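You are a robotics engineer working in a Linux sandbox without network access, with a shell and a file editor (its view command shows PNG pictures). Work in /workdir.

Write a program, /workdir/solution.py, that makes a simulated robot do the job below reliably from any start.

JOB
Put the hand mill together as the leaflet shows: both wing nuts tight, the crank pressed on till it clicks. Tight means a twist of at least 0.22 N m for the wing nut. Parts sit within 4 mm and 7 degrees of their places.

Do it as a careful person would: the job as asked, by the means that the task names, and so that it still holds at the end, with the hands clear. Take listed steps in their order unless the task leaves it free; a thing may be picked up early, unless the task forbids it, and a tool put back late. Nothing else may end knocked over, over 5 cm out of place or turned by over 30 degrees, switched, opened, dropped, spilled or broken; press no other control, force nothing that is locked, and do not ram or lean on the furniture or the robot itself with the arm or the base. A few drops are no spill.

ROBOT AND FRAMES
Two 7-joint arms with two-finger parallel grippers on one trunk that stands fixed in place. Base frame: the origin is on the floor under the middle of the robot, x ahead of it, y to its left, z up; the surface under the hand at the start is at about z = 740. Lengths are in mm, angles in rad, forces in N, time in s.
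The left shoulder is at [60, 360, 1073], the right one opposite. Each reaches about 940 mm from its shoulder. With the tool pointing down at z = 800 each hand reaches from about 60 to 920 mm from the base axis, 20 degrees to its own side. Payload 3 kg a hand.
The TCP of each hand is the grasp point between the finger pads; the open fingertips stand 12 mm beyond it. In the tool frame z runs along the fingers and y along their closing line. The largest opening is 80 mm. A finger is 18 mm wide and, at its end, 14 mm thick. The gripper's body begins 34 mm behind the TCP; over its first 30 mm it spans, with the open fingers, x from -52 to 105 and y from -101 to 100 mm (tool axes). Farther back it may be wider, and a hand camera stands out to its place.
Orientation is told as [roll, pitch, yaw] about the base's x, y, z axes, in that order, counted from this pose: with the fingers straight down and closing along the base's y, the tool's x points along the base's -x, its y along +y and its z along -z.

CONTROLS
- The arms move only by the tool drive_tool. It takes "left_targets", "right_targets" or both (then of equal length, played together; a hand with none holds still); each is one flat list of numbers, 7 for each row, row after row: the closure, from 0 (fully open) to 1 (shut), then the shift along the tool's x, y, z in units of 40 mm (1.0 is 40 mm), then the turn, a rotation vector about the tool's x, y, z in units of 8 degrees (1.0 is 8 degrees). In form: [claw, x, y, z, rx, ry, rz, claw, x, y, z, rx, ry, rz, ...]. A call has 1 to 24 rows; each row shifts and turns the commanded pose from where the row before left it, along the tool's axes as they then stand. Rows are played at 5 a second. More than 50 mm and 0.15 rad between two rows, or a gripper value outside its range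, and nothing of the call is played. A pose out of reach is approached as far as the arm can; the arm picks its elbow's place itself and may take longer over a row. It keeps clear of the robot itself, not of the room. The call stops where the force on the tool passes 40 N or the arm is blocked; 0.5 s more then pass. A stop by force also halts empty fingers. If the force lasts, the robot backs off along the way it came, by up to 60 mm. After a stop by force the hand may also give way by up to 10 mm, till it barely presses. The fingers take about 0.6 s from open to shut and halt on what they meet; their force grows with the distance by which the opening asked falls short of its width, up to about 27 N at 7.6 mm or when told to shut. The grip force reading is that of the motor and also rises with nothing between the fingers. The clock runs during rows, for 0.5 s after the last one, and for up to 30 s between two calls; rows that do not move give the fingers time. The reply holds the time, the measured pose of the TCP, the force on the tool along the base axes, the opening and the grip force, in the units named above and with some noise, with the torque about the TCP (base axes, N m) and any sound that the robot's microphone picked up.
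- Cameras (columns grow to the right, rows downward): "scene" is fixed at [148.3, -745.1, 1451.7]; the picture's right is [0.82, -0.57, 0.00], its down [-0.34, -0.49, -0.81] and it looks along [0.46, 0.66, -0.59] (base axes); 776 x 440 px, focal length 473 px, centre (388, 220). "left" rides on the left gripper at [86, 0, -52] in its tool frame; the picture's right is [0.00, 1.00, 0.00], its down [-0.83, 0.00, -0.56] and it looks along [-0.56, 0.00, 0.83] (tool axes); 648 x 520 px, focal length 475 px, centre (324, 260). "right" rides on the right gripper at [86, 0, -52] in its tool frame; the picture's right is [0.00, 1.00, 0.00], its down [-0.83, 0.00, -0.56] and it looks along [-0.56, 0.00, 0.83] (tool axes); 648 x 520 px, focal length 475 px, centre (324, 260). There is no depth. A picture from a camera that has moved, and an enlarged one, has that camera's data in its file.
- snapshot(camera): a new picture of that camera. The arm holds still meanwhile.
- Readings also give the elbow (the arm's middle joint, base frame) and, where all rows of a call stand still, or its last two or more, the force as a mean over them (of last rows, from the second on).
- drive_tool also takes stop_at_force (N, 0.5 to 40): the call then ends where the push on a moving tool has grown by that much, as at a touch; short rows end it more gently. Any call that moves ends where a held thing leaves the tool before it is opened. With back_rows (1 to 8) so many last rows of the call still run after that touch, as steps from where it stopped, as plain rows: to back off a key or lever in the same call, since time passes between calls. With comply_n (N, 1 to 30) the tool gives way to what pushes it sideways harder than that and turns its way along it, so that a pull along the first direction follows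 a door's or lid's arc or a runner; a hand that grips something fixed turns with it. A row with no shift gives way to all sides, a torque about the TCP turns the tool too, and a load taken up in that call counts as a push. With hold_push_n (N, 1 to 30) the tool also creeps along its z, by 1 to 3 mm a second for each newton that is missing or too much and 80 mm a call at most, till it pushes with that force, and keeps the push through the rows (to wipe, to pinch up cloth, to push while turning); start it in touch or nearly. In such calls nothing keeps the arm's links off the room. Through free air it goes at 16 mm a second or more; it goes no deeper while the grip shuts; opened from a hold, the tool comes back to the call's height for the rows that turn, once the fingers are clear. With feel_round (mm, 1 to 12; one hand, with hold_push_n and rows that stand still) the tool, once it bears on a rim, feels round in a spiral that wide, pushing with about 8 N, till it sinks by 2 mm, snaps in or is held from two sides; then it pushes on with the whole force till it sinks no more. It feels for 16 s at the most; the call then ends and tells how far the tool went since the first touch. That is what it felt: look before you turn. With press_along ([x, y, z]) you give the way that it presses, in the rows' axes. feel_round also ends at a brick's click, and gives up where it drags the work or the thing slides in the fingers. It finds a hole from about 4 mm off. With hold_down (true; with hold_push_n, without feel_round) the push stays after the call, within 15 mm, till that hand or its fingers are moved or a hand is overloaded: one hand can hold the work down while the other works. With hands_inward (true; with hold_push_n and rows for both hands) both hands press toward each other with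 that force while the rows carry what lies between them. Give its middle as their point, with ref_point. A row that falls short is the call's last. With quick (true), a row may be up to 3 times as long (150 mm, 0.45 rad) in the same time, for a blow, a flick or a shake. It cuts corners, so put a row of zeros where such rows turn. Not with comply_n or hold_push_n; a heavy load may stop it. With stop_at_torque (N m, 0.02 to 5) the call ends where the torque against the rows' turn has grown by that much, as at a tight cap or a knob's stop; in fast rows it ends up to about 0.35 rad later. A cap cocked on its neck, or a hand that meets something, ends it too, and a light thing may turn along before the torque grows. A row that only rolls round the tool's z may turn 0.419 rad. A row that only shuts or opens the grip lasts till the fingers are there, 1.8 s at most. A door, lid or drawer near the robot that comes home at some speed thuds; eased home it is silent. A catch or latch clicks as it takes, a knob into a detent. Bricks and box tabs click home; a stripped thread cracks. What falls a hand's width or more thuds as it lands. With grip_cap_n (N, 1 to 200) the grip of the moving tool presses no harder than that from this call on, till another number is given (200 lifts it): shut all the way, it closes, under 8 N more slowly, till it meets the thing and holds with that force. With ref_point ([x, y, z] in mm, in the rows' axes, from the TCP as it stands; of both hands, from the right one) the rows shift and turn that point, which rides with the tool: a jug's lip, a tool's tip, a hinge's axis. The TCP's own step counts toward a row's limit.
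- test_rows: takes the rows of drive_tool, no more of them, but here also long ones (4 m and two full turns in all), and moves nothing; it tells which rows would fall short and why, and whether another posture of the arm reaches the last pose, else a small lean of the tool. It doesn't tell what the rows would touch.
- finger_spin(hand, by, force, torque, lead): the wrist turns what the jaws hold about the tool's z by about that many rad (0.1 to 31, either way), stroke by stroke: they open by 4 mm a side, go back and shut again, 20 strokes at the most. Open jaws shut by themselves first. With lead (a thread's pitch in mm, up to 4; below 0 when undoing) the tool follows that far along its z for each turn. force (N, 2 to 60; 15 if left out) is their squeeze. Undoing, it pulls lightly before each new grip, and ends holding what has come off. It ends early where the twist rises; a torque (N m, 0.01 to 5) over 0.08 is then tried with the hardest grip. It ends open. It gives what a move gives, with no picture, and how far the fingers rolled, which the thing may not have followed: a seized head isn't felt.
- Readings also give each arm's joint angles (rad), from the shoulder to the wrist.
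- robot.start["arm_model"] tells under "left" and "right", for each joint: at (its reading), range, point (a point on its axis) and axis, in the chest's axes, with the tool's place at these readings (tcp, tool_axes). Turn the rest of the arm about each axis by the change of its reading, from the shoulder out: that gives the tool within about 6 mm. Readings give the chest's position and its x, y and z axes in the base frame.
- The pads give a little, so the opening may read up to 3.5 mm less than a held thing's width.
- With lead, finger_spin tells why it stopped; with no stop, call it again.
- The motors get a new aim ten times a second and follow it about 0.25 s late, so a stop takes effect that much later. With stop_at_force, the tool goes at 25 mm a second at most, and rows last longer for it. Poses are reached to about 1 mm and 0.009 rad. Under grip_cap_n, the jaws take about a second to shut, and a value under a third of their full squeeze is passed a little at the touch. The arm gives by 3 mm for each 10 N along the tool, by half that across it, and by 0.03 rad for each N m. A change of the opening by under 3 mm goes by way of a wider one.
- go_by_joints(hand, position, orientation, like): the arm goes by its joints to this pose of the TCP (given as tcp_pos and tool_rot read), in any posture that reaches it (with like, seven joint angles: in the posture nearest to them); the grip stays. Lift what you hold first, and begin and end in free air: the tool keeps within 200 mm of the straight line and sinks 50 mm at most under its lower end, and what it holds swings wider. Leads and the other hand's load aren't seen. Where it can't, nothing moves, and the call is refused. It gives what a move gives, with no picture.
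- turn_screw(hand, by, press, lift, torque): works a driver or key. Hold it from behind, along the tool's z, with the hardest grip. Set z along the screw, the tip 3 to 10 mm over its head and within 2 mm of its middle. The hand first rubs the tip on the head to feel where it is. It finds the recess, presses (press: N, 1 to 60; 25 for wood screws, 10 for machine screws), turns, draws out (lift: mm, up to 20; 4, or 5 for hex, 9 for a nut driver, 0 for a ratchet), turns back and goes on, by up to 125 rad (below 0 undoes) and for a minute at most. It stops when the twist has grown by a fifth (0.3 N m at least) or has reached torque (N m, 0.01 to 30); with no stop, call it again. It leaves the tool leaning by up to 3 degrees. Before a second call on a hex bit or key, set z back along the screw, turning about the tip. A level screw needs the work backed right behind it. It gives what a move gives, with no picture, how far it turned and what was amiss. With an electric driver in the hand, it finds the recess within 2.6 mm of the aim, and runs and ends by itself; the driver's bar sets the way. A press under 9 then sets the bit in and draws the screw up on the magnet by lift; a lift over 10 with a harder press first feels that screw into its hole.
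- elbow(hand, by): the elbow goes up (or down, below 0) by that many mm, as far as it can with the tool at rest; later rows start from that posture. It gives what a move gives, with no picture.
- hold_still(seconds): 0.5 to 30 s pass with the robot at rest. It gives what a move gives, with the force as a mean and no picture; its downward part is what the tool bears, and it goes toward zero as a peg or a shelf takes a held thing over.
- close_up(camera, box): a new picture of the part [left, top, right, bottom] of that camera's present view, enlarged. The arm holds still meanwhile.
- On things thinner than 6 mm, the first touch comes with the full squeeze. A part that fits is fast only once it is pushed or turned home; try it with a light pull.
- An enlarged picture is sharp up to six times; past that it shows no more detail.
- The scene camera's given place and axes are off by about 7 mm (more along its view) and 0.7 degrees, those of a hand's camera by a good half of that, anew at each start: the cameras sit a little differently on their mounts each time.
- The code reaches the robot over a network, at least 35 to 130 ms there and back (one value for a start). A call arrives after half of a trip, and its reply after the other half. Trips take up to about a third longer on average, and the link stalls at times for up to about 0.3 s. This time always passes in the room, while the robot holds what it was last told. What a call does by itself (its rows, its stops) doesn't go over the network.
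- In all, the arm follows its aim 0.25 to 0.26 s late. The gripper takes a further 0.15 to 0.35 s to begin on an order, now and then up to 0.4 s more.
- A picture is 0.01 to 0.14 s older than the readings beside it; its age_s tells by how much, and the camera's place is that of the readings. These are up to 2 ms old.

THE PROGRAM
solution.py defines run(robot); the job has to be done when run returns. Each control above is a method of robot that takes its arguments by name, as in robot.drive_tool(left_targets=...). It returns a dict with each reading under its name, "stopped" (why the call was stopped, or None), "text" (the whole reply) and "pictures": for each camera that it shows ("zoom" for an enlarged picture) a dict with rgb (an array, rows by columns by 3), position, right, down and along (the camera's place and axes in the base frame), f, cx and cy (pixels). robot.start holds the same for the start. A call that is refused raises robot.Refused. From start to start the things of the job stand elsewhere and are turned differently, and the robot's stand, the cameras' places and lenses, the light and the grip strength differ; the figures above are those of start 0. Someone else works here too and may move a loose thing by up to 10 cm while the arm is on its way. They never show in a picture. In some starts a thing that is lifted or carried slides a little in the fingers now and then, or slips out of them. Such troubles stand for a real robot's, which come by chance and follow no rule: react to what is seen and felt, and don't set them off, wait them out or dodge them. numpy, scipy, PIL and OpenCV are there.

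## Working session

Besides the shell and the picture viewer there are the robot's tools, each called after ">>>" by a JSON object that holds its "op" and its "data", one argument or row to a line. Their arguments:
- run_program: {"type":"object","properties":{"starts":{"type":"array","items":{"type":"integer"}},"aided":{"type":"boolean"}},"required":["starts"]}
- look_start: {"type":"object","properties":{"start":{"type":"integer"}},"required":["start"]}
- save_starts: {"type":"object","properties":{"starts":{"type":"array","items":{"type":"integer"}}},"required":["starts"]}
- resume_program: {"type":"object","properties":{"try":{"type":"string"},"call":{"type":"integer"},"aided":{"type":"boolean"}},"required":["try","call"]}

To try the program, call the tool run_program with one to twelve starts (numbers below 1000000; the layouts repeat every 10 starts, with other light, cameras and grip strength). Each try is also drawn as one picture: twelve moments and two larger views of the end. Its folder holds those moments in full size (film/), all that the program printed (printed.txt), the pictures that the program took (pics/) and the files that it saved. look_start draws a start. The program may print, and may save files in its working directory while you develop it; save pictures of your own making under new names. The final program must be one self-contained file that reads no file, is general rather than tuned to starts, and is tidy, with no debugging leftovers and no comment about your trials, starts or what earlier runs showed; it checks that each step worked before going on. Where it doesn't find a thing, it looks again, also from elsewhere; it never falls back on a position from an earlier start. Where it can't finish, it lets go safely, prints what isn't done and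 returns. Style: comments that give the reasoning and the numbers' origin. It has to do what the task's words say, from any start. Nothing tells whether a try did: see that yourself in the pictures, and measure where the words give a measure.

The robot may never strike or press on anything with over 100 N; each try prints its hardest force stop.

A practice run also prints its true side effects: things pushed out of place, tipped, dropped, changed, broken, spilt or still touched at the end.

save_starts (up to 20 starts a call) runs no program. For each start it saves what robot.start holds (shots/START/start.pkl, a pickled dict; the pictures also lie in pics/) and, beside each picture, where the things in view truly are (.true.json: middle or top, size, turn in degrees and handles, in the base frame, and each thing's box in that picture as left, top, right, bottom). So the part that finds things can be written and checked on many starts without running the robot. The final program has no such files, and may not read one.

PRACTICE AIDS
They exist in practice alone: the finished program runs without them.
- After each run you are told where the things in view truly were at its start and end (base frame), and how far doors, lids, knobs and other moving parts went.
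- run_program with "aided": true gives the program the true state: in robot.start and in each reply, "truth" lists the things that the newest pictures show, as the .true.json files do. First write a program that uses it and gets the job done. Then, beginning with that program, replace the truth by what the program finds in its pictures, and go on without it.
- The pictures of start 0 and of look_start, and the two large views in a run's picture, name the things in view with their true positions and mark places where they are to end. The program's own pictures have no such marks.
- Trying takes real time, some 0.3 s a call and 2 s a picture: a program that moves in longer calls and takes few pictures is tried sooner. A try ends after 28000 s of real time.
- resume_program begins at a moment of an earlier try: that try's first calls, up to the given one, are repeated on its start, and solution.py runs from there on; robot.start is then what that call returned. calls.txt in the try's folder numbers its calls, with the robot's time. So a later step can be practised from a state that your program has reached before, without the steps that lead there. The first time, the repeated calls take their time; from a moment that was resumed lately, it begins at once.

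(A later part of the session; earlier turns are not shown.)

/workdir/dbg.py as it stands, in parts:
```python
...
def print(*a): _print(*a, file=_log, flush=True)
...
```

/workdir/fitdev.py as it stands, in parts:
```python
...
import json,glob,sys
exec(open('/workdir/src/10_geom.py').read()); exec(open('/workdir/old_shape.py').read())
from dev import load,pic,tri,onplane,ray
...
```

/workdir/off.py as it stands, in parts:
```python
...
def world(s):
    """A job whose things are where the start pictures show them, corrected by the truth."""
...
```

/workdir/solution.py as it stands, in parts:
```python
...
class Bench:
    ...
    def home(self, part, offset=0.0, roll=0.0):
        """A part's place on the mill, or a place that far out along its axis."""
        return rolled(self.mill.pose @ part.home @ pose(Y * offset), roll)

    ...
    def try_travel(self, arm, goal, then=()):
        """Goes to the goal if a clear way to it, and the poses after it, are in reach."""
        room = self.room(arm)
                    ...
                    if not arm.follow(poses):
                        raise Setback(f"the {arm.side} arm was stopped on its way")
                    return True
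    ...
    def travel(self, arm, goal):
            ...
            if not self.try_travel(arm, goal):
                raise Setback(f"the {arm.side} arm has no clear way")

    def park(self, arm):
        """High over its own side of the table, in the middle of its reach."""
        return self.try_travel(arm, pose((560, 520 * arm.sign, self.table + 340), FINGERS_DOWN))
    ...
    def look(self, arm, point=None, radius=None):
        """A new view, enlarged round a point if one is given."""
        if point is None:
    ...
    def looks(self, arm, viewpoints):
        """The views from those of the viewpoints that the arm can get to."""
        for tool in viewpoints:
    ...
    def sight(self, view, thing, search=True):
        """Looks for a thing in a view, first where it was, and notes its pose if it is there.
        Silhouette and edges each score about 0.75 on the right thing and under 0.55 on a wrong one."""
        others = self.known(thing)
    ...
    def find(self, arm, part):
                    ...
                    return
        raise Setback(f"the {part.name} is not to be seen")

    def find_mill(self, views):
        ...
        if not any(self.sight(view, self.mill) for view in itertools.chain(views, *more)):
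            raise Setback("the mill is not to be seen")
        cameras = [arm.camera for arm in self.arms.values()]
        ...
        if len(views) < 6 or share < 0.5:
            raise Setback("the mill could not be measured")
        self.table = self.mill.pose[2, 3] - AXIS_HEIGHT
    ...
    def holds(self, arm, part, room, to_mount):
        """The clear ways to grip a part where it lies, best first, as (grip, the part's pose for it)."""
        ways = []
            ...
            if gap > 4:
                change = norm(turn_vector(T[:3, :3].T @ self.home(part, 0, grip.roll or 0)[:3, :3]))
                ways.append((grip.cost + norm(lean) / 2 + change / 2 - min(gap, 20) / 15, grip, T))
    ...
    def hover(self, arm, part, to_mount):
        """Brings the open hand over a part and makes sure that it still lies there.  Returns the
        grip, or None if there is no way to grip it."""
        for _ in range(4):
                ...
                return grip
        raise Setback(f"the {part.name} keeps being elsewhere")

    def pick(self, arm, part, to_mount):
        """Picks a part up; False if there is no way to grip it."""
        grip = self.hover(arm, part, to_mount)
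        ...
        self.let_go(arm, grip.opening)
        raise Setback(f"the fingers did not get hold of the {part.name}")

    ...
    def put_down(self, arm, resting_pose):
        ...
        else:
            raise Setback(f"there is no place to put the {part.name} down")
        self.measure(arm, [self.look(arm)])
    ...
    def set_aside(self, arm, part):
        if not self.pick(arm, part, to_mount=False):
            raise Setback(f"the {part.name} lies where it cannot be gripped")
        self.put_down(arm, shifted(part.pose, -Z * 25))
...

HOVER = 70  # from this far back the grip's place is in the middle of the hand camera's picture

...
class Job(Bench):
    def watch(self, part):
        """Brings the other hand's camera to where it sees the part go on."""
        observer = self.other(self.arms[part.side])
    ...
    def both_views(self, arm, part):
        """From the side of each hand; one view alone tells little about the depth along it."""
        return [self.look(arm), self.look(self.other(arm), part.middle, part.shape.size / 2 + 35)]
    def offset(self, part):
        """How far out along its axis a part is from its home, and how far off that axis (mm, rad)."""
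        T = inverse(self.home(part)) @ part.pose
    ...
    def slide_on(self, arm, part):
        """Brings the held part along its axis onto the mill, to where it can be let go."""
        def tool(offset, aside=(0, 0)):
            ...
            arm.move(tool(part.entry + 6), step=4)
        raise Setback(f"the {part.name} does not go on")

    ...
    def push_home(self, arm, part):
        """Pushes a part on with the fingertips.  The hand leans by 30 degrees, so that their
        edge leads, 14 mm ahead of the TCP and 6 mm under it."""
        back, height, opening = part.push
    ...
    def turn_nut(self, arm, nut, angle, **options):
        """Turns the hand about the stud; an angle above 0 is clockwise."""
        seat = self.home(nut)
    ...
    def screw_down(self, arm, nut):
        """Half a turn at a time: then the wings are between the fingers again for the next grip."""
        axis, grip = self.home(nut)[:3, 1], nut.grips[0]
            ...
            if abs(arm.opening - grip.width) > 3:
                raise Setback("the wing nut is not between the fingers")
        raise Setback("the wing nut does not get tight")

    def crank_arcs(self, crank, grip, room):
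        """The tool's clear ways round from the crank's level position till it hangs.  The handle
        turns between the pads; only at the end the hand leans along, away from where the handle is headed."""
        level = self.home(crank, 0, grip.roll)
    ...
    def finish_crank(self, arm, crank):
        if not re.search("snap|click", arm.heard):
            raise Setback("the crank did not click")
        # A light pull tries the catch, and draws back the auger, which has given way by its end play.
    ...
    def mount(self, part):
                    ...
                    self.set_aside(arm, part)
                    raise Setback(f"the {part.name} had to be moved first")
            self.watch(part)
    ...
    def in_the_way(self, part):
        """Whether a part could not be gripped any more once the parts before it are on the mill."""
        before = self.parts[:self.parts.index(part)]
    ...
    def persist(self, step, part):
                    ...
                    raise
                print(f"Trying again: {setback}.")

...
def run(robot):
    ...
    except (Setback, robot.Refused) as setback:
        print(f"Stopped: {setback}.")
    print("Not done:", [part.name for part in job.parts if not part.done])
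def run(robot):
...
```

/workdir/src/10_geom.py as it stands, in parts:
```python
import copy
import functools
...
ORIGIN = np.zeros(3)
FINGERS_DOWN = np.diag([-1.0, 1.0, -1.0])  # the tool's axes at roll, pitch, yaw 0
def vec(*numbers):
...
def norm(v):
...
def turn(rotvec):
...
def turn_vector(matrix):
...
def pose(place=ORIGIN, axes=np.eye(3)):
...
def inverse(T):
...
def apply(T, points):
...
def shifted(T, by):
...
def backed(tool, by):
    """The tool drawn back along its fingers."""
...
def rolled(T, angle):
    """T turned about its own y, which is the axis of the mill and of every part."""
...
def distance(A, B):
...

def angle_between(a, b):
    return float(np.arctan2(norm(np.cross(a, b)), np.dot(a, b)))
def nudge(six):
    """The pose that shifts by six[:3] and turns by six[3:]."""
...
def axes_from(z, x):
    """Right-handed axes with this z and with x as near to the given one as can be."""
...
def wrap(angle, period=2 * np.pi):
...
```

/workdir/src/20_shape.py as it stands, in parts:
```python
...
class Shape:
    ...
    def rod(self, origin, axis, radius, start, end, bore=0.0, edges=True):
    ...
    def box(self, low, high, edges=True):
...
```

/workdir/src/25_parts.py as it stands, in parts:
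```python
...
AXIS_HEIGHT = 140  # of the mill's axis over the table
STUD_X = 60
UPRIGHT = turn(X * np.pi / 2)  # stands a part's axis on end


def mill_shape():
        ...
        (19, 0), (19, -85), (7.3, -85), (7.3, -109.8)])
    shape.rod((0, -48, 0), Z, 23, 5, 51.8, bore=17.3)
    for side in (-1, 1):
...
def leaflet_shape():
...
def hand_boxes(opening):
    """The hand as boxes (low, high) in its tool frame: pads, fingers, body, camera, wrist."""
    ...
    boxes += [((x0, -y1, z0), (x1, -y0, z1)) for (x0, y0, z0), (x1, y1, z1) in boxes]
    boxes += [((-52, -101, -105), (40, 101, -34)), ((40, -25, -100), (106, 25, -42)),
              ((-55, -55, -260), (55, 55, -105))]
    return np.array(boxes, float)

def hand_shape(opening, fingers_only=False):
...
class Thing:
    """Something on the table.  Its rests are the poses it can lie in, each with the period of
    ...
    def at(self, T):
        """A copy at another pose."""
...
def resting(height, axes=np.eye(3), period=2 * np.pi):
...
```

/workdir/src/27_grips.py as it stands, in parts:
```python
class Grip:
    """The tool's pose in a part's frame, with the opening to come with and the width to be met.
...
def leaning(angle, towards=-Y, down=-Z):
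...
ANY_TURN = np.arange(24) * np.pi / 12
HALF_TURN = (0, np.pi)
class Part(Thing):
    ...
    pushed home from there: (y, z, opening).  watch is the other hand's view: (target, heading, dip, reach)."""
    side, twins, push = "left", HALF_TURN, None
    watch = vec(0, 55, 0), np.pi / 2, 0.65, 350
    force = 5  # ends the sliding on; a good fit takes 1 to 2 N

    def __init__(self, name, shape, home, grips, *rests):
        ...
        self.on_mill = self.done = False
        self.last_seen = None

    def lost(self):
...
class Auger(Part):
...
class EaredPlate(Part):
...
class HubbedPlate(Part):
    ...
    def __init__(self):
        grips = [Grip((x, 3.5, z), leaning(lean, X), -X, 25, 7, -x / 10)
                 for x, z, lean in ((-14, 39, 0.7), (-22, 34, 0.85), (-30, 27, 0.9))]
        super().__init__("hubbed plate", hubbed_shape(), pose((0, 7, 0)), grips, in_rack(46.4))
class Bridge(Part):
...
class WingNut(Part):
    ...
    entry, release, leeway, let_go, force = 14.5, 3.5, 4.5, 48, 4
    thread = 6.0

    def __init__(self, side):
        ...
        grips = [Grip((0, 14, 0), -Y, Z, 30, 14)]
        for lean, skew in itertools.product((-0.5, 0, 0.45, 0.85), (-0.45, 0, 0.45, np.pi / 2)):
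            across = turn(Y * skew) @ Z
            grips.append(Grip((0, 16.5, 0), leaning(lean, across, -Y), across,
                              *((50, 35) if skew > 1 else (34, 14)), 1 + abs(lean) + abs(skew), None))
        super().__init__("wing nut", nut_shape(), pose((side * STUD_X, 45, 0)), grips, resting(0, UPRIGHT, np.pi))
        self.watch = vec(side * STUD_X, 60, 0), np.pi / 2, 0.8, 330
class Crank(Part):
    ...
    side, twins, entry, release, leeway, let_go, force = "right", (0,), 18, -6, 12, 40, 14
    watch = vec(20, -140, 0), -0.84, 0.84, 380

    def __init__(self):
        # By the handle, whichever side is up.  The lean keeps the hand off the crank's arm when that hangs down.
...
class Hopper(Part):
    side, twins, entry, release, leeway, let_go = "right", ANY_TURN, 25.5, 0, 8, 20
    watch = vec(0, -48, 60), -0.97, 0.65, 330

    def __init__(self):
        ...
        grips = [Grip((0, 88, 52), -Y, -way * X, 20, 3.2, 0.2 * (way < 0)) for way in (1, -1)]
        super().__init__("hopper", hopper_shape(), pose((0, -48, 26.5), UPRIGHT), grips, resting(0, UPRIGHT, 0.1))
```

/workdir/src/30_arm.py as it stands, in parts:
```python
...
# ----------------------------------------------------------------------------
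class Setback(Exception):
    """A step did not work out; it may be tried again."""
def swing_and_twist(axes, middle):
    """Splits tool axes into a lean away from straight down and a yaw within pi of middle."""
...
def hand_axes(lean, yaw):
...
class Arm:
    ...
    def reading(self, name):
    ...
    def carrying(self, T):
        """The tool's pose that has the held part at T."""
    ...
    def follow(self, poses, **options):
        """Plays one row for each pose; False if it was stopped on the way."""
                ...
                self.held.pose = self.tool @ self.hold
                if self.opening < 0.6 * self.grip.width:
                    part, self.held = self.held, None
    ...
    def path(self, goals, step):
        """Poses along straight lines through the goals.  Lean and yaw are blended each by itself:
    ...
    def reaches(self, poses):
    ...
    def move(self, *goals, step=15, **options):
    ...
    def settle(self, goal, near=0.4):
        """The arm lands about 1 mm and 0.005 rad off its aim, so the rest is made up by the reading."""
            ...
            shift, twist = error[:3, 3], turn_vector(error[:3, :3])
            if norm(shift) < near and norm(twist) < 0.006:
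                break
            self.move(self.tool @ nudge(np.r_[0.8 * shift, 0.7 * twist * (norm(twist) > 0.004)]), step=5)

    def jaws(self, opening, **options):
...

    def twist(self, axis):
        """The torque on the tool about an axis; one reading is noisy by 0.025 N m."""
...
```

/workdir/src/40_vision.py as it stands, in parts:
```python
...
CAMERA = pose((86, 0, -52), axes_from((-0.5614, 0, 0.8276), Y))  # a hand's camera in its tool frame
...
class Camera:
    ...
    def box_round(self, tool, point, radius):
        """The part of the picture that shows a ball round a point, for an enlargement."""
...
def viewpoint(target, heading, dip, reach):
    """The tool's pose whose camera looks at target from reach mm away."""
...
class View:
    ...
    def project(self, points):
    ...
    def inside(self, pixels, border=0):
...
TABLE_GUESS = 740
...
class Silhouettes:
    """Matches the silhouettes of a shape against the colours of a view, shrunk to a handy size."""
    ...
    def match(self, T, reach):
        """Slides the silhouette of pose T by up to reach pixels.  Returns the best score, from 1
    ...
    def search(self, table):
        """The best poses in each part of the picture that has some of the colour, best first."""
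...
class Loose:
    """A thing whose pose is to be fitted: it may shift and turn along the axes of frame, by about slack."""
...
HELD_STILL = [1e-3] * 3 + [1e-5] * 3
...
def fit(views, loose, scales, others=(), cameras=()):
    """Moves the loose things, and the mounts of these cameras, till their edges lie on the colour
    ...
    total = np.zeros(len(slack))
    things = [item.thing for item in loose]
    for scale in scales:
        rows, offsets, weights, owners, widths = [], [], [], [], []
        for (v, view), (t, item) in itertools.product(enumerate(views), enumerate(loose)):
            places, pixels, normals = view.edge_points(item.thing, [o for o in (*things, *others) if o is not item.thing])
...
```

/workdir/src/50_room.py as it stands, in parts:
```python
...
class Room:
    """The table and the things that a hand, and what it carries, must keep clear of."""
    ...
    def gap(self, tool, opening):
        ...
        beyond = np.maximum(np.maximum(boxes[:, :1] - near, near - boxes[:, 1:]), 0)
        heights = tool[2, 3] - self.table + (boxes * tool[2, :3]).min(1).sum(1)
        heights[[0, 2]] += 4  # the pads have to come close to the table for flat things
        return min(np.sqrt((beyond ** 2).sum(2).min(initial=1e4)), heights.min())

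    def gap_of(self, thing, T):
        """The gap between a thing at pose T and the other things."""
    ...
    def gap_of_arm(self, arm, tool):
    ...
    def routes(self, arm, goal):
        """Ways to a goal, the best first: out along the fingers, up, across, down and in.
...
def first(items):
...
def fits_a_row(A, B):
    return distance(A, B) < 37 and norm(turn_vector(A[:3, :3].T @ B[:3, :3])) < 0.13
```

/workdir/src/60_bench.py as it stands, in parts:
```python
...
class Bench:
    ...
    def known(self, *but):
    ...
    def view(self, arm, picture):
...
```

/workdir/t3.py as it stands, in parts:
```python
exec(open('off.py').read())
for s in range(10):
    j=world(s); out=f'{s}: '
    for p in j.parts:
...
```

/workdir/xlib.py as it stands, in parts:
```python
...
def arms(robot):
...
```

```bash
cd /workdir; cat t1.py; cat > t4.py <<'E'
exec(open('off.py').read())
import os
from PIL import Image
def load(j,f):
    d=json.load(open(f)); d['rgb']=np.array(Image.open(f[:-5]+'.png').convert('RGB')); side=f.split('_')[-1][:-5]
    if side not in j.arms: return None
    arm=j.arms[side]; v=View(d,arm.camera,[]); tool=v.given@inverse(CAMERA)
    v.blinds=[Thing('hand',hand_shape(80,True)).at(tool)]
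    return v
if __name__=='__main__':
  for s in (0,4,6):
    j=world(s); j.view(j.arms['left'],j.robot.start['pictures']['left']).colours
    j.rack.pose=None; j.parts[1].pose=None
    log=open(f'runs/025_start{s}/log.txt').read(); m=re.findall(r'array\(\[(.*?)\]\)',log)
    for a,t in zip(j.arms.values(),m): six=np.array(eval(t)); a.camera.mount=nudge(np.r_[six[:3],six[3:]/1e3])
    for f in sorted(glob.glob(f'runs/025_start{s}/pics/*_left.json')):
        n=int(os.path.basename(f)[:3])
        if not 145<n<215: continue
        v=load(j,f); p=j.parts[2]
        if not v.inside(v.project(p.middle),20): continue
        found=p.at(p.pose); share,=fit([v],[Loose(found,pose(found.middle),[2,2,.7,.02,.02,.3])],(4,2.5,1.5,1,.6),[])
        print(s,n,'%.2f %.2f'%(share,Silhouettes(v,p,j.known(p),740).match(found.pose,0)[0]),found.middle)
E
python3 t4.py
```

```text
exec(open('off.py').read())
T=[];F=[]
for s in map(int,sys.argv[1:]):
    j=Job(Fake(s))
    for side in ('right','left'):
        v=j.view(j.arms[side],j.robot.start['pictures'][side]); truth=json.load(open(f'shots/{s}/pics/000_{side}.true.json'))['things']
        if side=='right': j.sight(v,j.mill); j.sight(v,j.leaflet)
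        for p in j.parts[:5]+j.parts[6:]:
            others=j.known(); S=Silhouettes(v,p,others,740); seen=set()
            for sc,P in S.search(740)[:5]:
                f=p.at(P); e=fit([v],[on_table(f)],(4,2.5,1.5,1,.6),others)[0]; sc2=S.match(f.pose,1)[0]
                d=min([norm(vec(*x['centre'][:2])-f.middle[:2]) for x in truth if p.name.split()[0] in x['name']]+[999])
                k=tuple((f.middle/25).round())
                if k in seen: continue
                seen.add(k); (T if d<18 else F).append((round(sc2+e,2),round(sc,2),round(sc2,2),round(e,2),p.name[:6],s,side[0],int(d)))
print('true',len(T),sorted(T)[:14]); print('false',len(F),sorted(F)[::-1][:16]); print(np.percentile([t[0] for t in T],[10,50,90]))
0 174 0.87 0.86 [910.1 252.4 784.8]
0 190 0.73 0.55 [908.8 252.2 785.5]
0 193 0.69 0.49 [909.2 251.6 785.6]
0 197 0.69 0.61 [908.7 251.6 785.8]
0 200 0.69 0.48 [909.3 251.7 785.7]
0 205 0.87 0.81 [909.2 251.7 785.1]
4 147 0.79 0.54 [912.2 253.4 783.9]
4 197 0.86 0.84 [911.1 252.2 785.4]
6 159 0.87 0.82 [961.2 302.2 786.2]
6 175 0.67 0.65 [960.8 302.6 785.7]
6 178 0.68 0.24 [959.2 301.7 785.5]
6 182 0.70 0.47 [961.2 303.5 785.8]
```

```bash
cd /workdir; python3 - <<'E'
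import re
def sub(f,a,b,cnt=1):
    s=open(f).read(); assert a in s,(f,a); open(f,'w').write(s.replace(a,b,cnt))
f='src/25_parts.py'
sub(f,'''    boxes += [((-52, -101, -105), (40, 101, -34)), ((40, -25, -100), (106, 25, -42)),
              ((-55, -55, -260), (55, 55, -105))]
''','''    boxes += [((-26, -101, -64), (26, 101, -35)), ((-34, -102, -105), (34, 102, -64)), ((-53, -22, -84), (0, 22, -41)),
              ((68, -20, -78), (92, 20, -41)), ((92, -20, -78), (106, 20, -52)), ((30, -10, -102), (80, 10, -58)),
              ((-46, -100, -150), (46, 100, -105)), ((-60, -60, -260), (60, 60, -150))]
''')
sub(f,"STUD_X = 60\n","STUD_X = 60\nNECK_Y, NECK_TOP = -48, 51.8\n")
sub(f,"shape.rod((0, -48, 0), Z, 23, 5, 51.8, bore=17.3)","shape.rod((0, NECK_Y, 0), Z, 23, 5, NECK_TOP, bore=17.3)")

f='src/27_grips.py'
sub(f,"((-14, 39, 0.7), (-22, 34, 0.85), (-30, 27, 0.9))","((-12, 34, 0.7), (-20, 30, 0.85), (-28, 24, 0.9))")
sub(f,'''        for lean, skew in itertools.product((-0.5, 0, 0.45, 0.85), (-0.45, 0, 0.45, np.pi / 2)):
            across = turn(Y * skew) @ Z
            grips.append(Grip((0, 16.5, 0), leaning(lean, across, -Y), across,
                              *((50, 35) if skew > 1 else (34, 14)), 1 + abs(lean) + abs(skew), None))
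''','''        for lean, skew in itertools.product((-0.5, 0, 0.45, 0.8), wrap(ANY_TURN[:12], np.pi)):
            across = turn(Y * skew) @ Z
            grips.append(Grip((0, 14, 0), leaning(lean, across, -Y), across, 30 + 18 * abs(np.sin(skew)), 14,
                              1 + abs(lean) + abs(np.sin(2 * skew)), None))
''')
sub(f,'''    side, twins, push = "left", HALF_TURN, None
''','''    side, twins, push = "left", HALF_TURN, None
    turns = (0,)  # about its axis, to be tried when it is looked for on the mill
''')
sub(f,"    thread = 6.0\n","    thread, turns = 6.0, ANY_TURN[:12:2]\n")
sub(f,"    watch = vec(20, -140, 0), -0.84, 0.84, 380\n","    watch = vec(20, -140, 0), -0.84, 0.84, 380\n    turns = ANY_TURN\n")
sub(f,"pose((0, -48, 26.5), UPRIGHT)","pose((0, NECK_Y, 26.5), UPRIGHT)")
sub(f,"watch = vec(0, -48, 60)","watch = vec(0, NECK_Y, 60)")
sub(f,"        self.last_seen = None\n","        self.last_seen = self.taken_from = None\n")

f='src/30_arm.py'
sub(f,"if self.opening < 0.6 * self.grip.width:","if self.opening < EMPTY:")
sub(f,'class Setback(Exception):','EMPTY = 1.5  # jaws shut on nothing read under this; the thinnest grip, on the hopper\'s rim, reads 3\n\n\nclass Setback(Exception):')
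sub(f,'''            if norm(shift) < near and norm(twist) < 0.006:
                break
            self.move(self.tool @ nudge(np.r_[0.8 * shift, 0.7 * twist * (norm(twist) > 0.004)]), step=5)
''','''            better = self.tool @ nudge(np.r_[0.8 * shift, 0.7 * twist * (norm(twist) > 0.004)])
            if (norm(shift) < near and norm(twist) < 0.006) or not self.move(better, step=5, stop_at_force=6):
                break
''')
sub(f,'''    def twist(self, axis):''','''    def force(self):
        """The force on the tool, as a mean over three rows at rest."""
        self.follow([self.tool] * 3)
        return self.reading("force")

    def twist(self, axis):''')

f='src/40_vision.py'
sub(f,'''    things = [item.thing for item in loose]
''','''    things = [item.thing for item in loose]
    for view in views:
        view.jitter = np.eye(4)
''')

f='src/50_room.py'
sub(f,'''        heights = tool[2, 3] - self.table + (boxes * tool[2, :3]).min(1).sum(1)
        heights[[0, 2]] += 4  # the pads have to come close to the table for flat things
        return min(np.sqrt((beyond ** 2).sum(2).min(initial=1e4)), heights.min())
''','''        heights = self.heights(tool, opening)
        heights[[0, 2]] += 4  # the pads have to come close to the table for flat things
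        return min(np.sqrt((beyond ** 2).sum(2).min(initial=1e4)), heights.min())

    def heights(self, tool, opening):
        return tool[2, 3] - self.table + (hand_boxes(opening) * tool[2, :3]).min(1).sum(1)

    def off_the_table(self, tool, opening):
        """The tool's pose, raised if the hand would come within 1.2 mm of the table."""
        return shifted(tool, Z * max(1.2 - self.heights(tool, opening).min(), 0))
''')
E
cat > src/60_bench.py <<'E'


# ----------------------------------------------------------------------------
# The bench: what is known of the things on it, and how they are found, picked up and put down.
# ----------------------------------------------------------------------------
HOVER = 70  # from this far back the grip's place is in the middle of the hand camera's picture
SEEN = 0.55  # share of its edges that must be met; a thing that is there has 0.65 to 0.9


class Bench:
    def __init__(self, robot):
        self.robot = robot
        readings = dict(robot.start)
        self.arms = {side: Arm(robot, side, readings) for side in ("left", "right")}
        self.table = TABLE_GUESS
        # The mill is screwed down with its studs to the left; the leaflet leans back, facing the robot.
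        self.mill = Thing("mill", mill_shape(), resting(AXIS_HEIGHT, turn(-Z * 0.4), 0.8))
        self.leaflet = Thing("leaflet", leaflet_shape(), resting(0, turn(-Z * 0.6), 1.2))
        self.block = Thing("block", Shape("wood").box((-35, -35, 0), (35, 35, 20)), resting(0, period=np.pi / 2))
        self.rack = Thing("rack", Shape("wood").box((-53, -18, -47), (56, 84, -25)))  # in the eared plate's frame
        self.parts = [Auger(), EaredPlate(), HubbedPlate(), Bridge(), WingNut(-1), WingNut(1), Crank(), Hopper()]

    def other(self, arm):
        return self.arms["right" if arm.side == "left" else "left"]

    def known(self, *but):
        things = self.mill, self.leaflet, self.block, self.rack, *self.parts
        return [thing for thing in things if thing.pose is not None and thing not in but]

    def hand(self, arm, fingers_only=False):
        return Thing("hand", hand_shape(arm.opening, fingers_only)).at(arm.tool)

    def room(self, arm, *but):
        return Room([*self.known(arm.held, *but), self.hand(self.other(arm))], self.table)

    def home(self, part, offset=0.0, roll=0.0):
        """A part's place on the mill, or a place that far out along its axis."""
        return rolled(self.mill.pose @ part.home @ pose(Y * offset), roll)

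    # -- Moving ---------------------------------------------------------------
    def try_travel(self, arm, goal, then=()):
        """Goes to the goal if a clear way to it, and the poses after it, are in reach."""
        room = self.room(arm)
        if room.gap_of_arm(arm, goal) > 2:
            for poses in itertools.islice(room.routes(arm, goal), 3):
                if arm.reaches([*poses, *then] or [goal]):
                    if not arm.follow(poses):
                        raise Setback(f"the {arm.side} arm was stopped on its way")
                    return True
        return False

    def travel(self, arm, goal):
        if not self.try_travel(arm, goal):
            self.park(self.other(arm))
            self.park(arm)
            if not self.try_travel(arm, goal):
                raise Setback(f"the {arm.side} arm has no clear way")

    def park(self, arm):
        """High over its own side of the table, in the middle of its reach."""
        return self.try_travel(arm, pose((560, 520 * arm.sign, self.table + 340), FINGERS_DOWN))

    # -- Looking --------------------------------------------------------------
    def view(self, arm, picture):
        return View(picture, arm.camera, [self.hand(arm, fingers_only=True), self.hand(self.other(arm))])

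    def look(self, arm, point=None, radius=None):
        """A new view, enlarged round a point if one is given."""
        if point is None:
            return self.view(arm, self.robot.snapshot(camera=arm.side)["pictures"][arm.side])
        reply = self.robot.close_up(camera=arm.side, box=arm.camera.box_round(arm.tool, point, radius))
        return self.view(arm, reply["pictures"]["zoom"])

    def looks(self, arm, viewpoints):
        """The views from those of the viewpoints that the arm can get to."""
        for tool in viewpoints:
            if self.try_travel(arm, tool):
                yield self.look(arm)

    def overviews(self, arm, near=None):
        """Viewpoints from four sides of a place, and then over the whole table, nearest first."""
        if near is not None:
            for heading, dip in ((0, 1.15), (-1.5, 0.85), (1.2, 0.85), (-2.8, 1.0)):
                yield viewpoint(vec(*near[:2], self.table), heading * arm.sign, dip, 400)
        spots = [vec(x, y * arm.sign, self.table) for x in (640, 860) for y in (-150, 100, 350, 570)]
        near = vec(700, 250 * arm.sign, self.table) if near is None else near
        for spot in sorted(spots, key=lambda spot: norm(spot - near)):
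            yield viewpoint(spot, 0, 1.1, 480)

    def sight(self, view, thing, search=True):
        """Looks for a thing in a view, first where it was, and notes its pose if it is there.
        Silhouette and edges each score about 0.75 on the right thing and under 0.55 on a wrong one."""
        others = self.known(thing)
        silhouettes = Silhouettes(view, thing, self.known(thing, self.rack), self.table)

        def rated(T, slack):
            found = thing.at(T)
            loose = Loose(found, pose(found.middle), [slack, slack, 0.7, 0.02, 0.02, 0.3])
            share, = fit([view], [loose], (4, 2.5, 1.5, 1, 0.6), others)
            return share + silhouettes.match(found.pose, 0)[0], found.pose

        best = (0, None) if thing.pose is None else rated(thing.pose, 2)
        if search and best[0] < 1.3:
            best = max([best, *(rated(T, 20) for _, T in silhouettes.search(self.table)[:4])], key=first)
        self.score = best[0]
        if best[0] > 1.15:
            thing.pose = best[1]
        return best[0] > 1.15

    def find(self, arm, part):
        near = part.last_seen if part.pose is None else part.middle
        for looker in (arm, self.other(arm)):
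            if not looker.held:
                looker.jaws(80)
                if any(self.sight(view, part) for view in self.looks(looker, self.overviews(looker, near))):
                    return
                self.park(looker)
        raise Setback(f"the {part.name} is not to be seen")

    def feel_mills_height(self, arm):
        """Touches the rim of the mill's neck with the fingertips; returns how far it is from where it seemed."""
        def tool(height):
            return self.mill.pose @ pose((-20, NECK_Y, NECK_TOP + 12 + height), hand_axes(ORIGIN, arm.easy_yaw))

        arm.jaws(0)
        self.travel(arm, tool(12))
        arm.settle(tool(8), near=1)
        touched = not arm.move(tool(-8), step=2, stop_at_force=3)
        height = arm.tool[2, 3] - tool(0)[2, 3]
        arm.move(tool(30), step=8)
        arm.jaws(80)
        if not touched:
            raise Setback("the mill is not where it seemed")
        return height

    def find_mill(self, views):
        """Finds the mill, and learns from it how the cameras sit: seen from several sides, it can
        only be in one place.  Its height, which views from above tell least well, is felt."""
        more = (self.looks(arm, self.overviews(arm)) for arm in self.arms.values())
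        if not any(self.sight(view, self.mill) for view in itertools.chain(views, *more)):
            raise Setback("the mill is not to be seen")
        views, middle = [], apply(self.mill.pose, (0, -25, 0))

        def refit(height_slack):
            loose = Loose(self.mill, self.mill.pose, [15, 15, height_slack, 0.002, 0.002, 0.1])
            return fit(views, [loose], (6, 4, 2.5, 1.5, 1, 0.6), cameras=[arm.camera for arm in self.arms.values()])[0]

        for arm in (self.arms["right"], self.arms["left"]):
            self.park(self.other(arm))
            sides = (0.4, 0.5, 270), (-0.7, 0.9, 240), (-1.6, 0.55, 300), (-2.0, 0.75, 240), (-2.8, 0.8, 250)
            for view in self.looks(arm, (viewpoint(middle, heading * arm.sign, *rest) for heading, *rest in sides)):
                views.append(view)
                refit(6)
        self.mill.pose = shifted(self.mill.pose, Z * self.feel_mills_height(arm))
        if len(views) < 6 or refit(0.01) < SEEN:
            raise Setback("the mill could not be measured")
        self.table = self.mill.pose[2, 3] - AXIS_HEIGHT

    def survey(self):
        """Finds everything round the mill; the unmistakable things first, as they hide the others."""
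        auger, eared, hubbed, bridge, *nuts, crank, hopper = self.parts
        for side, wanted in (("right", [self.leaflet, hopper, crank, self.block]),
                             ("left", [hubbed, eared, auger, bridge, *nuts])):
            arm = self.arms[side]
            self.park(self.other(arm))
            spots = [apply(self.mill.pose, (x, y * arm.sign, -AXIS_HEIGHT))
                     for x, y in ((130, 260), (40, 150), (60, 400))]
            viewpoints = [viewpoint(spot, 0, 1.0, 490) for spot in spots]
            if side == "right":
                viewpoints.insert(0, viewpoint(apply(self.mill.pose, (330, -100, -60)), 0, 0.8, 560))
            for view in self.looks(arm, viewpoints):
                wanted = [thing for thing in wanted if not self.sight(view, thing)]
                if not wanted:
                    break
            for part in self.parts:
                if part in wanted:
                    self.find(arm, part)
        self.rack.pose = eared.pose

    def best_fit(self, part, guesses, frame, slack, views):
        """Fits a part from each guess and keeps the best; returns the share of its edges that was met.
        The mill is fitted along, held still: that takes out what is left of the cameras' errors."""
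        fits = []
        for guess in guesses:
            loose = [Loose(part.at(guess), frame, slack), Loose(self.mill.at(self.mill.pose), self.mill.pose, HELD_STILL)]
            share, _ = fit(views, loose, (3, 2, 1.3, 0.8, 0.5, 0.4), self.known(part, self.mill))
            fits.append((share, loose[0].thing.pose))
        share, T = max(fits, key=first)
        if share > SEEN:
            part.pose = T
        return share

    def measure(self, arm, views):
        """Measures how the held part sits in the fingers; False if it cannot be made out.
        It can swing between the pads, and slide down or out by more than one fit makes up."""
        part, slack = arm.held, [3, 1, 3, 0.05, 0.15, 0.05]
        before = part.pose
        share = self.best_fit(part, [before], arm.tool, slack, views)
        if share < 0.78 or distance(part.pose, before) > 3:
            slid = [shifted(before, by * way) for by in (6, 12, 18) for way in (-Z, arm.tool[:3, 2])]
            share = self.best_fit(part, [part.pose, *slid], arm.tool, slack, views)
        arm.hold = inverse(arm.tool) @ part.pose
        return share > SEEN

    # -- Picking up and putting down --------------------------------------------
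    def holds(self, arm, part, room, to_mount):
        """The clear ways to grip a part where it lies, best first, as (grip, the part's pose for it)."""
        ways = []
        for grip, twin in itertools.product(part.grips, part.twins):
            T = rolled(part.pose, twin)
            lean, yaw = swing_and_twist((T @ grip.pose)[:3, :3], arm.easy_yaw)
            if (to_mount and grip.roll is None) or norm(lean) > 1.2 or abs(yaw - arm.easy_yaw) > 2.6:
                continue
            tool = room.off_the_table(T @ grip.pose, grip.opening)
            gap = min(room.gap(backed(tool, by), grip.opening) for by in (0, 25, 50, HOVER))
            if gap > 4 and distance(tool, T @ grip.pose) < 3.5:
                change = norm(turn_vector(T[:3, :3].T @ self.home(part, 0, grip.roll or 0)[:3, :3]))
                ways.append((grip.cost + norm(lean) / 2 + change / 2 * to_mount - min(gap, 20) / 15, grip, T))
        return [way[1:] for way in sorted(ways, key=first)]

    def hover(self, arm, part, to_mount):
        """Brings the open hand over a part and makes sure that it still lies there.  Returns the
        grip, or None if there is no way to grip it."""
        for _ in range(4):
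            if part.pose is None:
                self.find(arm, part)
            for grip, T in self.holds(arm, part, self.room(arm, part), to_mount)[:12]:
                if abs(arm.opening - grip.opening) > 2:
                    arm.jaws(grip.opening)
                if self.try_travel(arm, backed(T @ grip.pose, HOVER), then=[T @ grip.pose]):
                    break
            else:
                return None
            part.pose = T
            if not self.sight(self.look(arm), part, search=False):
                part.lost()
            elif distance(part.pose @ grip.pose, T @ grip.pose) < 8 and turn_between(T, part.pose) < 0.25:
                return grip
        raise Setback(f"the {part.name} keeps being elsewhere")

    def pick(self, arm, part, to_mount):
        """Picks a part up; False if there is no way to grip it."""
        self.put_back(arm)
        grip = self.hover(arm, part, to_mount)
        if not grip:
            return False
        tool = self.room(arm).off_the_table(part.pose @ grip.pose, grip.opening)
        arm.move(backed(tool, HOVER - 10), backed(tool, 35), step=12)
        arm.settle(backed(tool, 35), near=0.7)
        if arm.move(tool, step=5, stop_at_force=5):
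            arm.settle(tool)
        if distance(arm.tool, tool) < 3:
            arm.jaws(0)
            if abs(arm.opening - grip.width) < 2.5 or (not to_mount and arm.opening > EMPTY):
                arm.held, arm.grip, arm.hold = part, grip, inverse(arm.tool) @ part.pose
                part.taken_from = part.pose
                # 25 mm also clears the rack's slots.
                if arm.move(shifted(tool, Z * 25), step=5, stop_at_force=15):
                    return True
                arm.move(tool, step=5, stop_at_force=10)
        self.let_go(arm, grip.opening)
        raise Setback(f"the fingers did not get hold of the {part.name}")

    def let_go(self, arm, opening):
        arm.held = None
        arm.jaws(opening)
        arm.move(backed(arm.tool, 50), step=8)

    def free_places(self, arm, part):
        """Poses for the held part on bare table with a hand's room round them, the nearest first."""
        room, places, start = self.room(arm), [], part.taken_from
        for x, y in itertools.product(range(-40, 161, 40), range(230, 500, 40)):
            spot = apply(self.mill.pose, (x, y * arm.sign - 60, 0)) - apply(start, part.shape.middle)
            T = shifted(start, spot * (1, 1, 0))
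            gap = min(room.gap_of(part, T), room.gap(arm.carrying(T), arm.grip.opening) + 45)
            if gap > 15 and not self.in_cranks_way(part.at(T)):
                places.append((distance(T, start) - 10 * min(gap, 50), T))
        return [T for _, T in sorted(places, key=first)]

    def put_down(self, arm, places):
        """Sets the held part down at the first of these poses that it can be brought to."""
        part = arm.held
        for T in places[:8]:
            if self.try_travel(arm, shifted(arm.carrying(T), Z * 35), then=[arm.carrying(T)]):
                leeway = 6 if self.measure(arm, [self.look(arm)]) else 25
                if arm.move(shifted(arm.carrying(T), Z * 26), step=5, stop_at_force=4):
                    arm.settle(shifted(arm.carrying(T), Z * 26), near=0.6)
                    arm.move(shifted(arm.carrying(T), -Z * 4), step=3, stop_at_force=3)
                if part.pose[2, 3] < T[2, 3] + leeway:
                    self.let_go(arm, arm.grip.opening)
                    part.pose = shifted(T, (part.middle - apply(T, part.shape.middle)) * (1, 1, 0))
                    return
                arm.move(shifted(arm.tool, Z * 25), step=8)
        raise Setback(f"there is no place to put the {part.name} down")

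    def put_back(self, arm):
        if arm.held:
            self.put_down(arm, [arm.held.taken_from, *self.free_places(arm, arm.held)])

    def set_aside(self, part):
        """Moves a part to a free place; if a neighbour keeps the hand from it, that one is moved."""
        own = self.arms[part.side]
        for arm in (own, self.other(own)):
            self.park(self.other(arm))
            if self.pick(arm, part, to_mount=False):
                return self.put_down(arm, self.free_places(arm, part))
            for neighbour in self.known(part):
                if (neighbour in self.parts[3:] and not neighbour.on_mill and distance(neighbour.pose, part.pose) < 250
                        and self.holds(arm, part, self.room(arm, part, neighbour), False)
                        and self.pick(arm, neighbour, to_mount=False)):
                    self.put_down(arm, self.free_places(arm, neighbour))
                    raise Setback(f"the {neighbour.name} lay too close to the {part.name}")
        raise Setback(f"the {part.name} lies where it cannot be gripped")
E
python3 - <<'E'
def sub(f,a,b,cnt=1):
    s=open(f).read(); assert a in s,(f,a); open(f,'w').write(s.replace(a,b,cnt))
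sub('/workdir/src/10_geom.py','def angle_between(a, b):','def turn_between(A, B):\n    return norm(turn_vector(A[:3, :3].T @ B[:3, :3]))\n\n\ndef angle_between(a, b):')
sub('/workdir/src/50_room.py','norm(turn_vector(A[:3, :3].T @ B[:3, :3])) < 0.13','turn_between(A, B) < 0.13')
sub('/workdir/src/60_bench.py','norm(turn_vector(T[:3, :3].T @ self.home(part, 0, grip.roll or 0)[:3, :3]))','turn_between(T, self.home(part, 0, grip.roll or 0))')
E
cat > src/70_job.py <<'E'


# ----------------------------------------------------------------------------
# The job.
# ----------------------------------------------------------------------------
TRIES = 7
TIGHT = 0.32  # N m; 0.22 is asked for, and the rest is margin for the reading's noise
# Where to try next, across the axis, if a part is stopped at its entry; its holes have 0.5 mm of play.
FEELS = [(0, 0), (0, 0), (0.8, 0), (-0.8, 0), (0, 0.8), (0, -0.8), (1.2, 1.2), (-1.2, -1.2), (1.2, -1.2), (-1.2, 1.2)]


class Job(Bench):
    def watch(self, part):
        """Brings the other hand's camera to where it sees the part go on."""
        observer = self.other(self.arms[part.side])
        target, heading, dip, reach = part.watch
        goal = viewpoint(apply(self.mill.pose, target), heading, dip, reach)
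        if distance(observer.tool, goal) > 5:
            self.put_back(observer)
            observer.jaws(80)
            self.travel(observer, goal)

    def both_views(self, arm, part):
        """From the side of each hand; one view alone tells little about the depth along it."""
        return [self.look(arm), self.look(self.other(arm), part.middle, part.shape.size / 2 + 35)]

    def offset(self, part):
        """How far out along its axis a part is from its home, and how far off that axis (mm, rad)."""
        T = inverse(self.home(part)) @ part.pose
        return T[1, 3], norm(T[[0, 2], 3]), angle_between(T[:3, 1], Y)

    def inspect(self, arm, part):
        """Measures a part that has been let go on the mill."""
        self.watch(part)
        guesses = [self.home(part, self.offset(part)[0], roll) for roll in part.turns]
        if self.best_fit(part, guesses, guesses[0], [1, 4, 1, 0.03, 0.2, 0.03], self.both_views(arm, part)) < SEEN:
            part.lost()
            raise Setback(f"the {part.name} is not on the mill")

    def slide_on(self, arm, part):
        """Brings the held part along its axis onto the mill, to where it can be let go."""
        def tool(offset, aside=(0, 0)):
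            return arm.carrying(self.home(part, offset, arm.grip.roll) @ pose((aside[0], 0, aside[1])))

        self.travel(arm, tool(part.entry + 16))
        self.watch(part)
        for aside in FEELS:
            for standoff in (10, 5, 5):
                if not self.measure(arm, self.both_views(arm, part)):
                    raise Setback(f"the {part.name} cannot be made out in the fingers")
                offset, off_axis, tilt = self.offset(part)
                if part.entry + 1 < offset < part.entry + 11 and off_axis < 1 and tilt < 0.02:
                    break
                arm.move(tool(part.entry + standoff), step=5, stop_at_force=part.force)
                arm.settle(tool(part.entry + standoff))
            arm.settle(tool(part.entry + 2.5, aside), near=0.25)
            arm.heard = ""
            arm.move(tool(part.release, aside), step=4, stop_at_force=part.force)
            if self.offset(part)[0] < part.release + part.leeway:
                return
            arm.move(tool(part.entry + 6), step=4)
        raise Setback(f"the {part.name} does not go on")

    def push_home(self, arm, part):
        """Pushes a part on with the fingertips.  The hand leans by 30 degrees, so that their
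        edge leads, 14 mm ahead of the TCP and 6 mm under it."""
        back, height, opening = part.push
        upright = self.home(part)

        def tool(offset):
            return upright @ pose((0, offset + back + 13.8, height + 6), axes_from(leaning(np.pi / 6), Y))

        arm.jaws(opening)
        for force in (10, 15, 20):
            start = tool(self.offset(part)[0] + 10)
            self.travel(arm, start)
            arm.settle(start, near=0.7)
            arm.move(tool(-5), step=4, stop_at_force=force)
            offset = (arm.tool - tool(0))[:3, 3] @ upright[:3, 1]
            part.pose = self.home(part, max(offset, 0))
            arm.move(tool(offset + 15), step=8)
            if offset < 2:
                break
        arm.move(backed(arm.tool, 40), step=12)

    def turn_nut(self, arm, nut, angle, **options):
        """Turns the hand about the stud; an angle above 0 is clockwise."""
        seat = self.home(nut)
        riding = inverse(seat) @ arm.tool
        angles = np.linspace(0, angle, int(np.ceil(abs(angle) / 0.135)) + 1)[1:]
        return arm.follow([rolled(seat, -a) @ riding for a in angles], **options)

    def nut_roll(self, nut, way):
        """How far a direction is turned clockwise about the stud from straight up."""
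        x, _, z = self.home(nut)[:3, :3].T @ way
        return 1.2 + wrap(np.arctan2(-x, z) - 1.2)

    def grip_nut(self, arm, nut, offset, roll):
        """Turns the open hand so that the wings are between the fingers, and grips the hub."""
        grip = nut.grips[0]
        self.turn_nut(arm, nut, roll - self.nut_roll(nut, arm.tool[:3, 0]))
        nut.pose = self.home(nut, offset, -roll)
        if distance(arm.tool, nut.pose @ grip.pose) > 15:
            arm.move(backed(nut.pose @ grip.pose, 25), step=10)
            arm.move(nut.pose @ grip.pose, step=5, stop_at_force=5)
        arm.settle(nut.pose @ grip.pose, near=0.5)
        arm.jaws(0)
        if abs(arm.opening - grip.width) > 3:
            self.let_go(arm, nut.let_go)
            raise Setback("the wing nut is not between the fingers")

    def tighten(self, arm, nut):
        """Half a turn at a time: then the wings are between the fingers again for the next grip."""
        axis, grip = self.home(nut)[:3, 1], nut.grips[0]

        def roll():
            return self.nut_roll(nut, arm.tool[:3, 0])

        if not (arm.held and arm.grip is grip):
            self.let_go(arm, nut.let_go)
            self.travel(arm, backed(self.home(nut) @ grip.pose, 55))
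            self.inspect(arm, nut)
            self.grip_nut(arm, nut, self.offset(nut)[0], self.nut_roll(nut, nut.pose[:3, 2]) % np.pi)
        offset = min(self.offset(nut)[0], nut.thread)
        arm.held = None  # the stud holds it from here on
        for _ in range(22):
            seated = not self.turn_nut(arm, nut, max(np.pi - max(roll() - 0.3, 0), 0.1),
                                       hold_push_n=4, stop_at_torque=0.12)
            offset = 0 if seated and offset < 2 else max(offset - 0.5, 0)
            while seated and roll() < 3.7:
                self.turn_nut(arm, nut, 0.08)
                if arm.reading("torque") @ axis > TIGHT - 0.05 and arm.twist(axis) > TIGHT:
                    return self.let_go(arm, nut.let_go)
            arm.jaws(nut.let_go)
            # On a seated nut the hub slips till the wings lie against the fingers' edges, 0.5 rad behind.
            self.grip_nut(arm, nut, offset, roll() - np.pi - 0.3 * seated)
        self.let_go(arm, nut.let_go)
        raise Setback("the wing nut does not get tight")

    def crank_arcs(self, crank, grip, room):
        """The tool's clear ways round from the crank's level position till it hangs.  The handle
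        turns between the pads; only at the end the hand leans along, away from where the handle is headed."""
        level = self.home(crank, 0, grip.roll)
        down = np.pi / 2 * np.sign(level[2, 2])
        for whole, short in itertools.product((down, -3 * down), (0, 0.4)):
            angles = np.linspace(0, whole - short * np.sign(whole), int(abs(whole) / 0.08))
            poses = []
            for angle in angles[1:]:
                lean = np.sign(whole) * max(0.45 - abs(angles[-1] - angle) / 2, 0)
                handle = apply(rolled(level, angle), (95, 0, 0)) - apply(rolled(level, lean), (95, 0, 0))
                poses.append((shifted(rolled(level, lean) @ grip.pose, handle), rolled(level, angle)))
            if all(min(room.gap(tool, crank.let_go), room.gap_of(crank, T)) > 8 for tool, T in poses):
                yield [tool for tool, _ in poses]

    def in_cranks_way(self, thing):
        crank = self.parts[6]
        if crank.done or thing.name == "crank":
            return False
        return not any(self.crank_arcs(crank, crank.grips[1], Room([thing], self.table)))

    def caught(self, arm, crank):
        """Tries the crank's catch with a light pull.  That also draws back the auger, which has
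        given way by its end play."""
        way = self.home(crank)[:3, 1]
        for _ in range(12):
            arm.move(shifted(arm.tool, way * 1.5))
            if arm.force() @ way < -3:
                arm.move(shifted(arm.tool, -way * 1))
                return True
        return False

    def finish_crank(self, arm, crank):
        if not (re.search("snap|click", arm.heard) and self.caught(arm, crank)):
            arm.move(arm.carrying(self.home(crank, crank.entry + 10, arm.grip.roll)), step=4)
            crank.on_mill = False
            raise Setback("the crank did not click")
        # Let go as it is, it would swing; so it is led down in a light grip.
        room = Room(self.known(self.mill, *(part for part in self.parts if part.on_mill)), self.table)
        start = inverse(self.home(crank, 0, arm.grip.roll) @ arm.grip.pose) @ arm.tool
        arm.held = None
        for poses in self.crank_arcs(crank, arm.grip, room):
            poses = [tool @ start for tool in poses]
            if arm.reaches(poses):
                arm.jaws(0, grip_cap_n=5)
                arm.follow(poses)
                break
        arm.jaws(crank.let_go, grip_cap_n=200)
        self.let_go(arm, crank.let_go)
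        crank.pose = self.home(crank, 0, np.pi / 2)

    def mount(self, part):
        arm = self.arms[part.side]
        if not part.on_mill:
            if not (arm.held is part and arm.grip.roll is not None) and not self.pick(arm, part, to_mount=True):
                self.set_aside(part)
                raise Setback(f"the {part.name} had to be moved first")
            self.slide_on(arm, part)
            part.on_mill = True
        if isinstance(part, WingNut):
            self.tighten(arm, part)
        elif isinstance(part, Crank) and arm.held:
            self.finish_crank(arm, part)
        elif arm.held:
            self.let_go(arm, part.let_go)
        if part.push:
            self.push_home(arm, part)
        self.inspect(arm, part)
        offset, off_axis, tilt = self.offset(part)
        if np.hypot(offset, off_axis) > 3.5 or tilt > 0.1:
            part.on_mill = not isinstance(part, Hopper)  # the others can be pushed on; this one is lifted off again
            raise Setback(f"the {part.name} is not home")
        part.done = True

    def in_the_way(self, part):
        """Whether a part could not be gripped any more once the parts before it are on the mill."""
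        before = self.parts[:self.parts.index(part)]
        things = [*self.known(part, *before), *(other.at(self.home(other, 0, np.pi / 2 * isinstance(other, Crank)))
                                                for other in before)]
        return not self.holds(self.arms[part.side], part, Room(things, self.table), True) or self.in_cranks_way(part)

    def make_room(self, part):
        if part.pose is None:
            self.find(self.arms[part.side], part)
        if self.arms[part.side].held is part or self.in_the_way(part):
            self.set_aside(part)

    def persist(self, step, *what):
        """Tries a step again and again; after two tries with the same grip, from a new one."""
        for tries in range(TRIES):
            try:
                if tries and tries % 2 == 0:
                    for arm in self.arms.values():
                        if not (arm.held and arm.held.on_mill):
                            self.put_back(arm)
                            self.park(arm)
                return step(*what)
            except Setback as setback:
                if tries == TRIES - 1:
                    raise
                print(f"Trying again: {setback}.")

    def assemble(self):
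        first_views = [self.view(self.arms[side], self.robot.start["pictures"][side]) for side in ("right", "left")]
        self.persist(self.find_mill, first_views)
        self.persist(self.survey)
        for part in self.parts[3:]:
            self.persist(self.make_room, part)
        *inner, near_nut, far_nut, crank, hopper = self.parts
        # The second nut draws the bridge on, so the first is tried again after it.
        for part in (*inner, near_nut, far_nut, near_nut, crank, hopper):
            self.persist(self.mount, part)

    def clear_hands(self):
        """Puts down or lets go of what is still held, and takes the hands away."""
        for arm in self.arms.values():
            with contextlib.suppress(Setback, self.robot.Refused):
                if arm.held and arm.held.on_mill:
                    self.let_go(arm, arm.held.let_go)
                self.put_back(arm)
            with contextlib.suppress(Setback, self.robot.Refused):
                self.park(arm)


def run(robot):
    job = Job(robot)
    try:
        job.assemble()
    except (Setback, robot.Refused) as setback:
        print(f"Stopped: {setback}.")
    job.clear_hands()
    missing = [part.name for part in job.parts if not part.done]
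    print("Not done: " + ", ".join(missing) if missing else "Done: the mill is put together.")
E
sed -i 's/^import copy$/import contextlib\nimport copy/' src/10_geom.py
python3 t3.py
```

```text
0: 
1: wing nut [-44.  70.] n=1 [(3.4)] mill only 3 [(3.4), (3.4), (3.4)]; crank [ -54. -264.] n=9 [(7.0), (7.0), (7.0), (4.2)] mill only 13 [(5.2), (7.0), (7.0), (7.0)]; 
2: wing nut [ 67. 163.] n=38 [(6.5), (6.5), (6.5), (3.6)] mill only 43 [(6.5), (6.5), (6.5), (3.6)]; 
3: wing nut [ 30. 116.] n=7 [(5.9), (3.6), (3.6), (3.6)] mill only 18 [(5.9), (3.6), (3.4), (3.6)]; 
4: hopper [   3. -205.] n=29 [(45.2), (39.7), (35.0), (35.8)] mill only 29 [(45.2), (39.7), (35.0), (35.8)]; 
5: 
6: 
7: wing nut [-64.  90.] n=13 [(3.6), (3.4), (3.6), (3.3)] mill only 15 [(3.6), (3.4), (3.4), (3.6)]; 
8: 
9: wing nut [-4. 49.] n=2 [(3.3), (3.3)] mill only 2 [(3.3), (3.3)]; 
```

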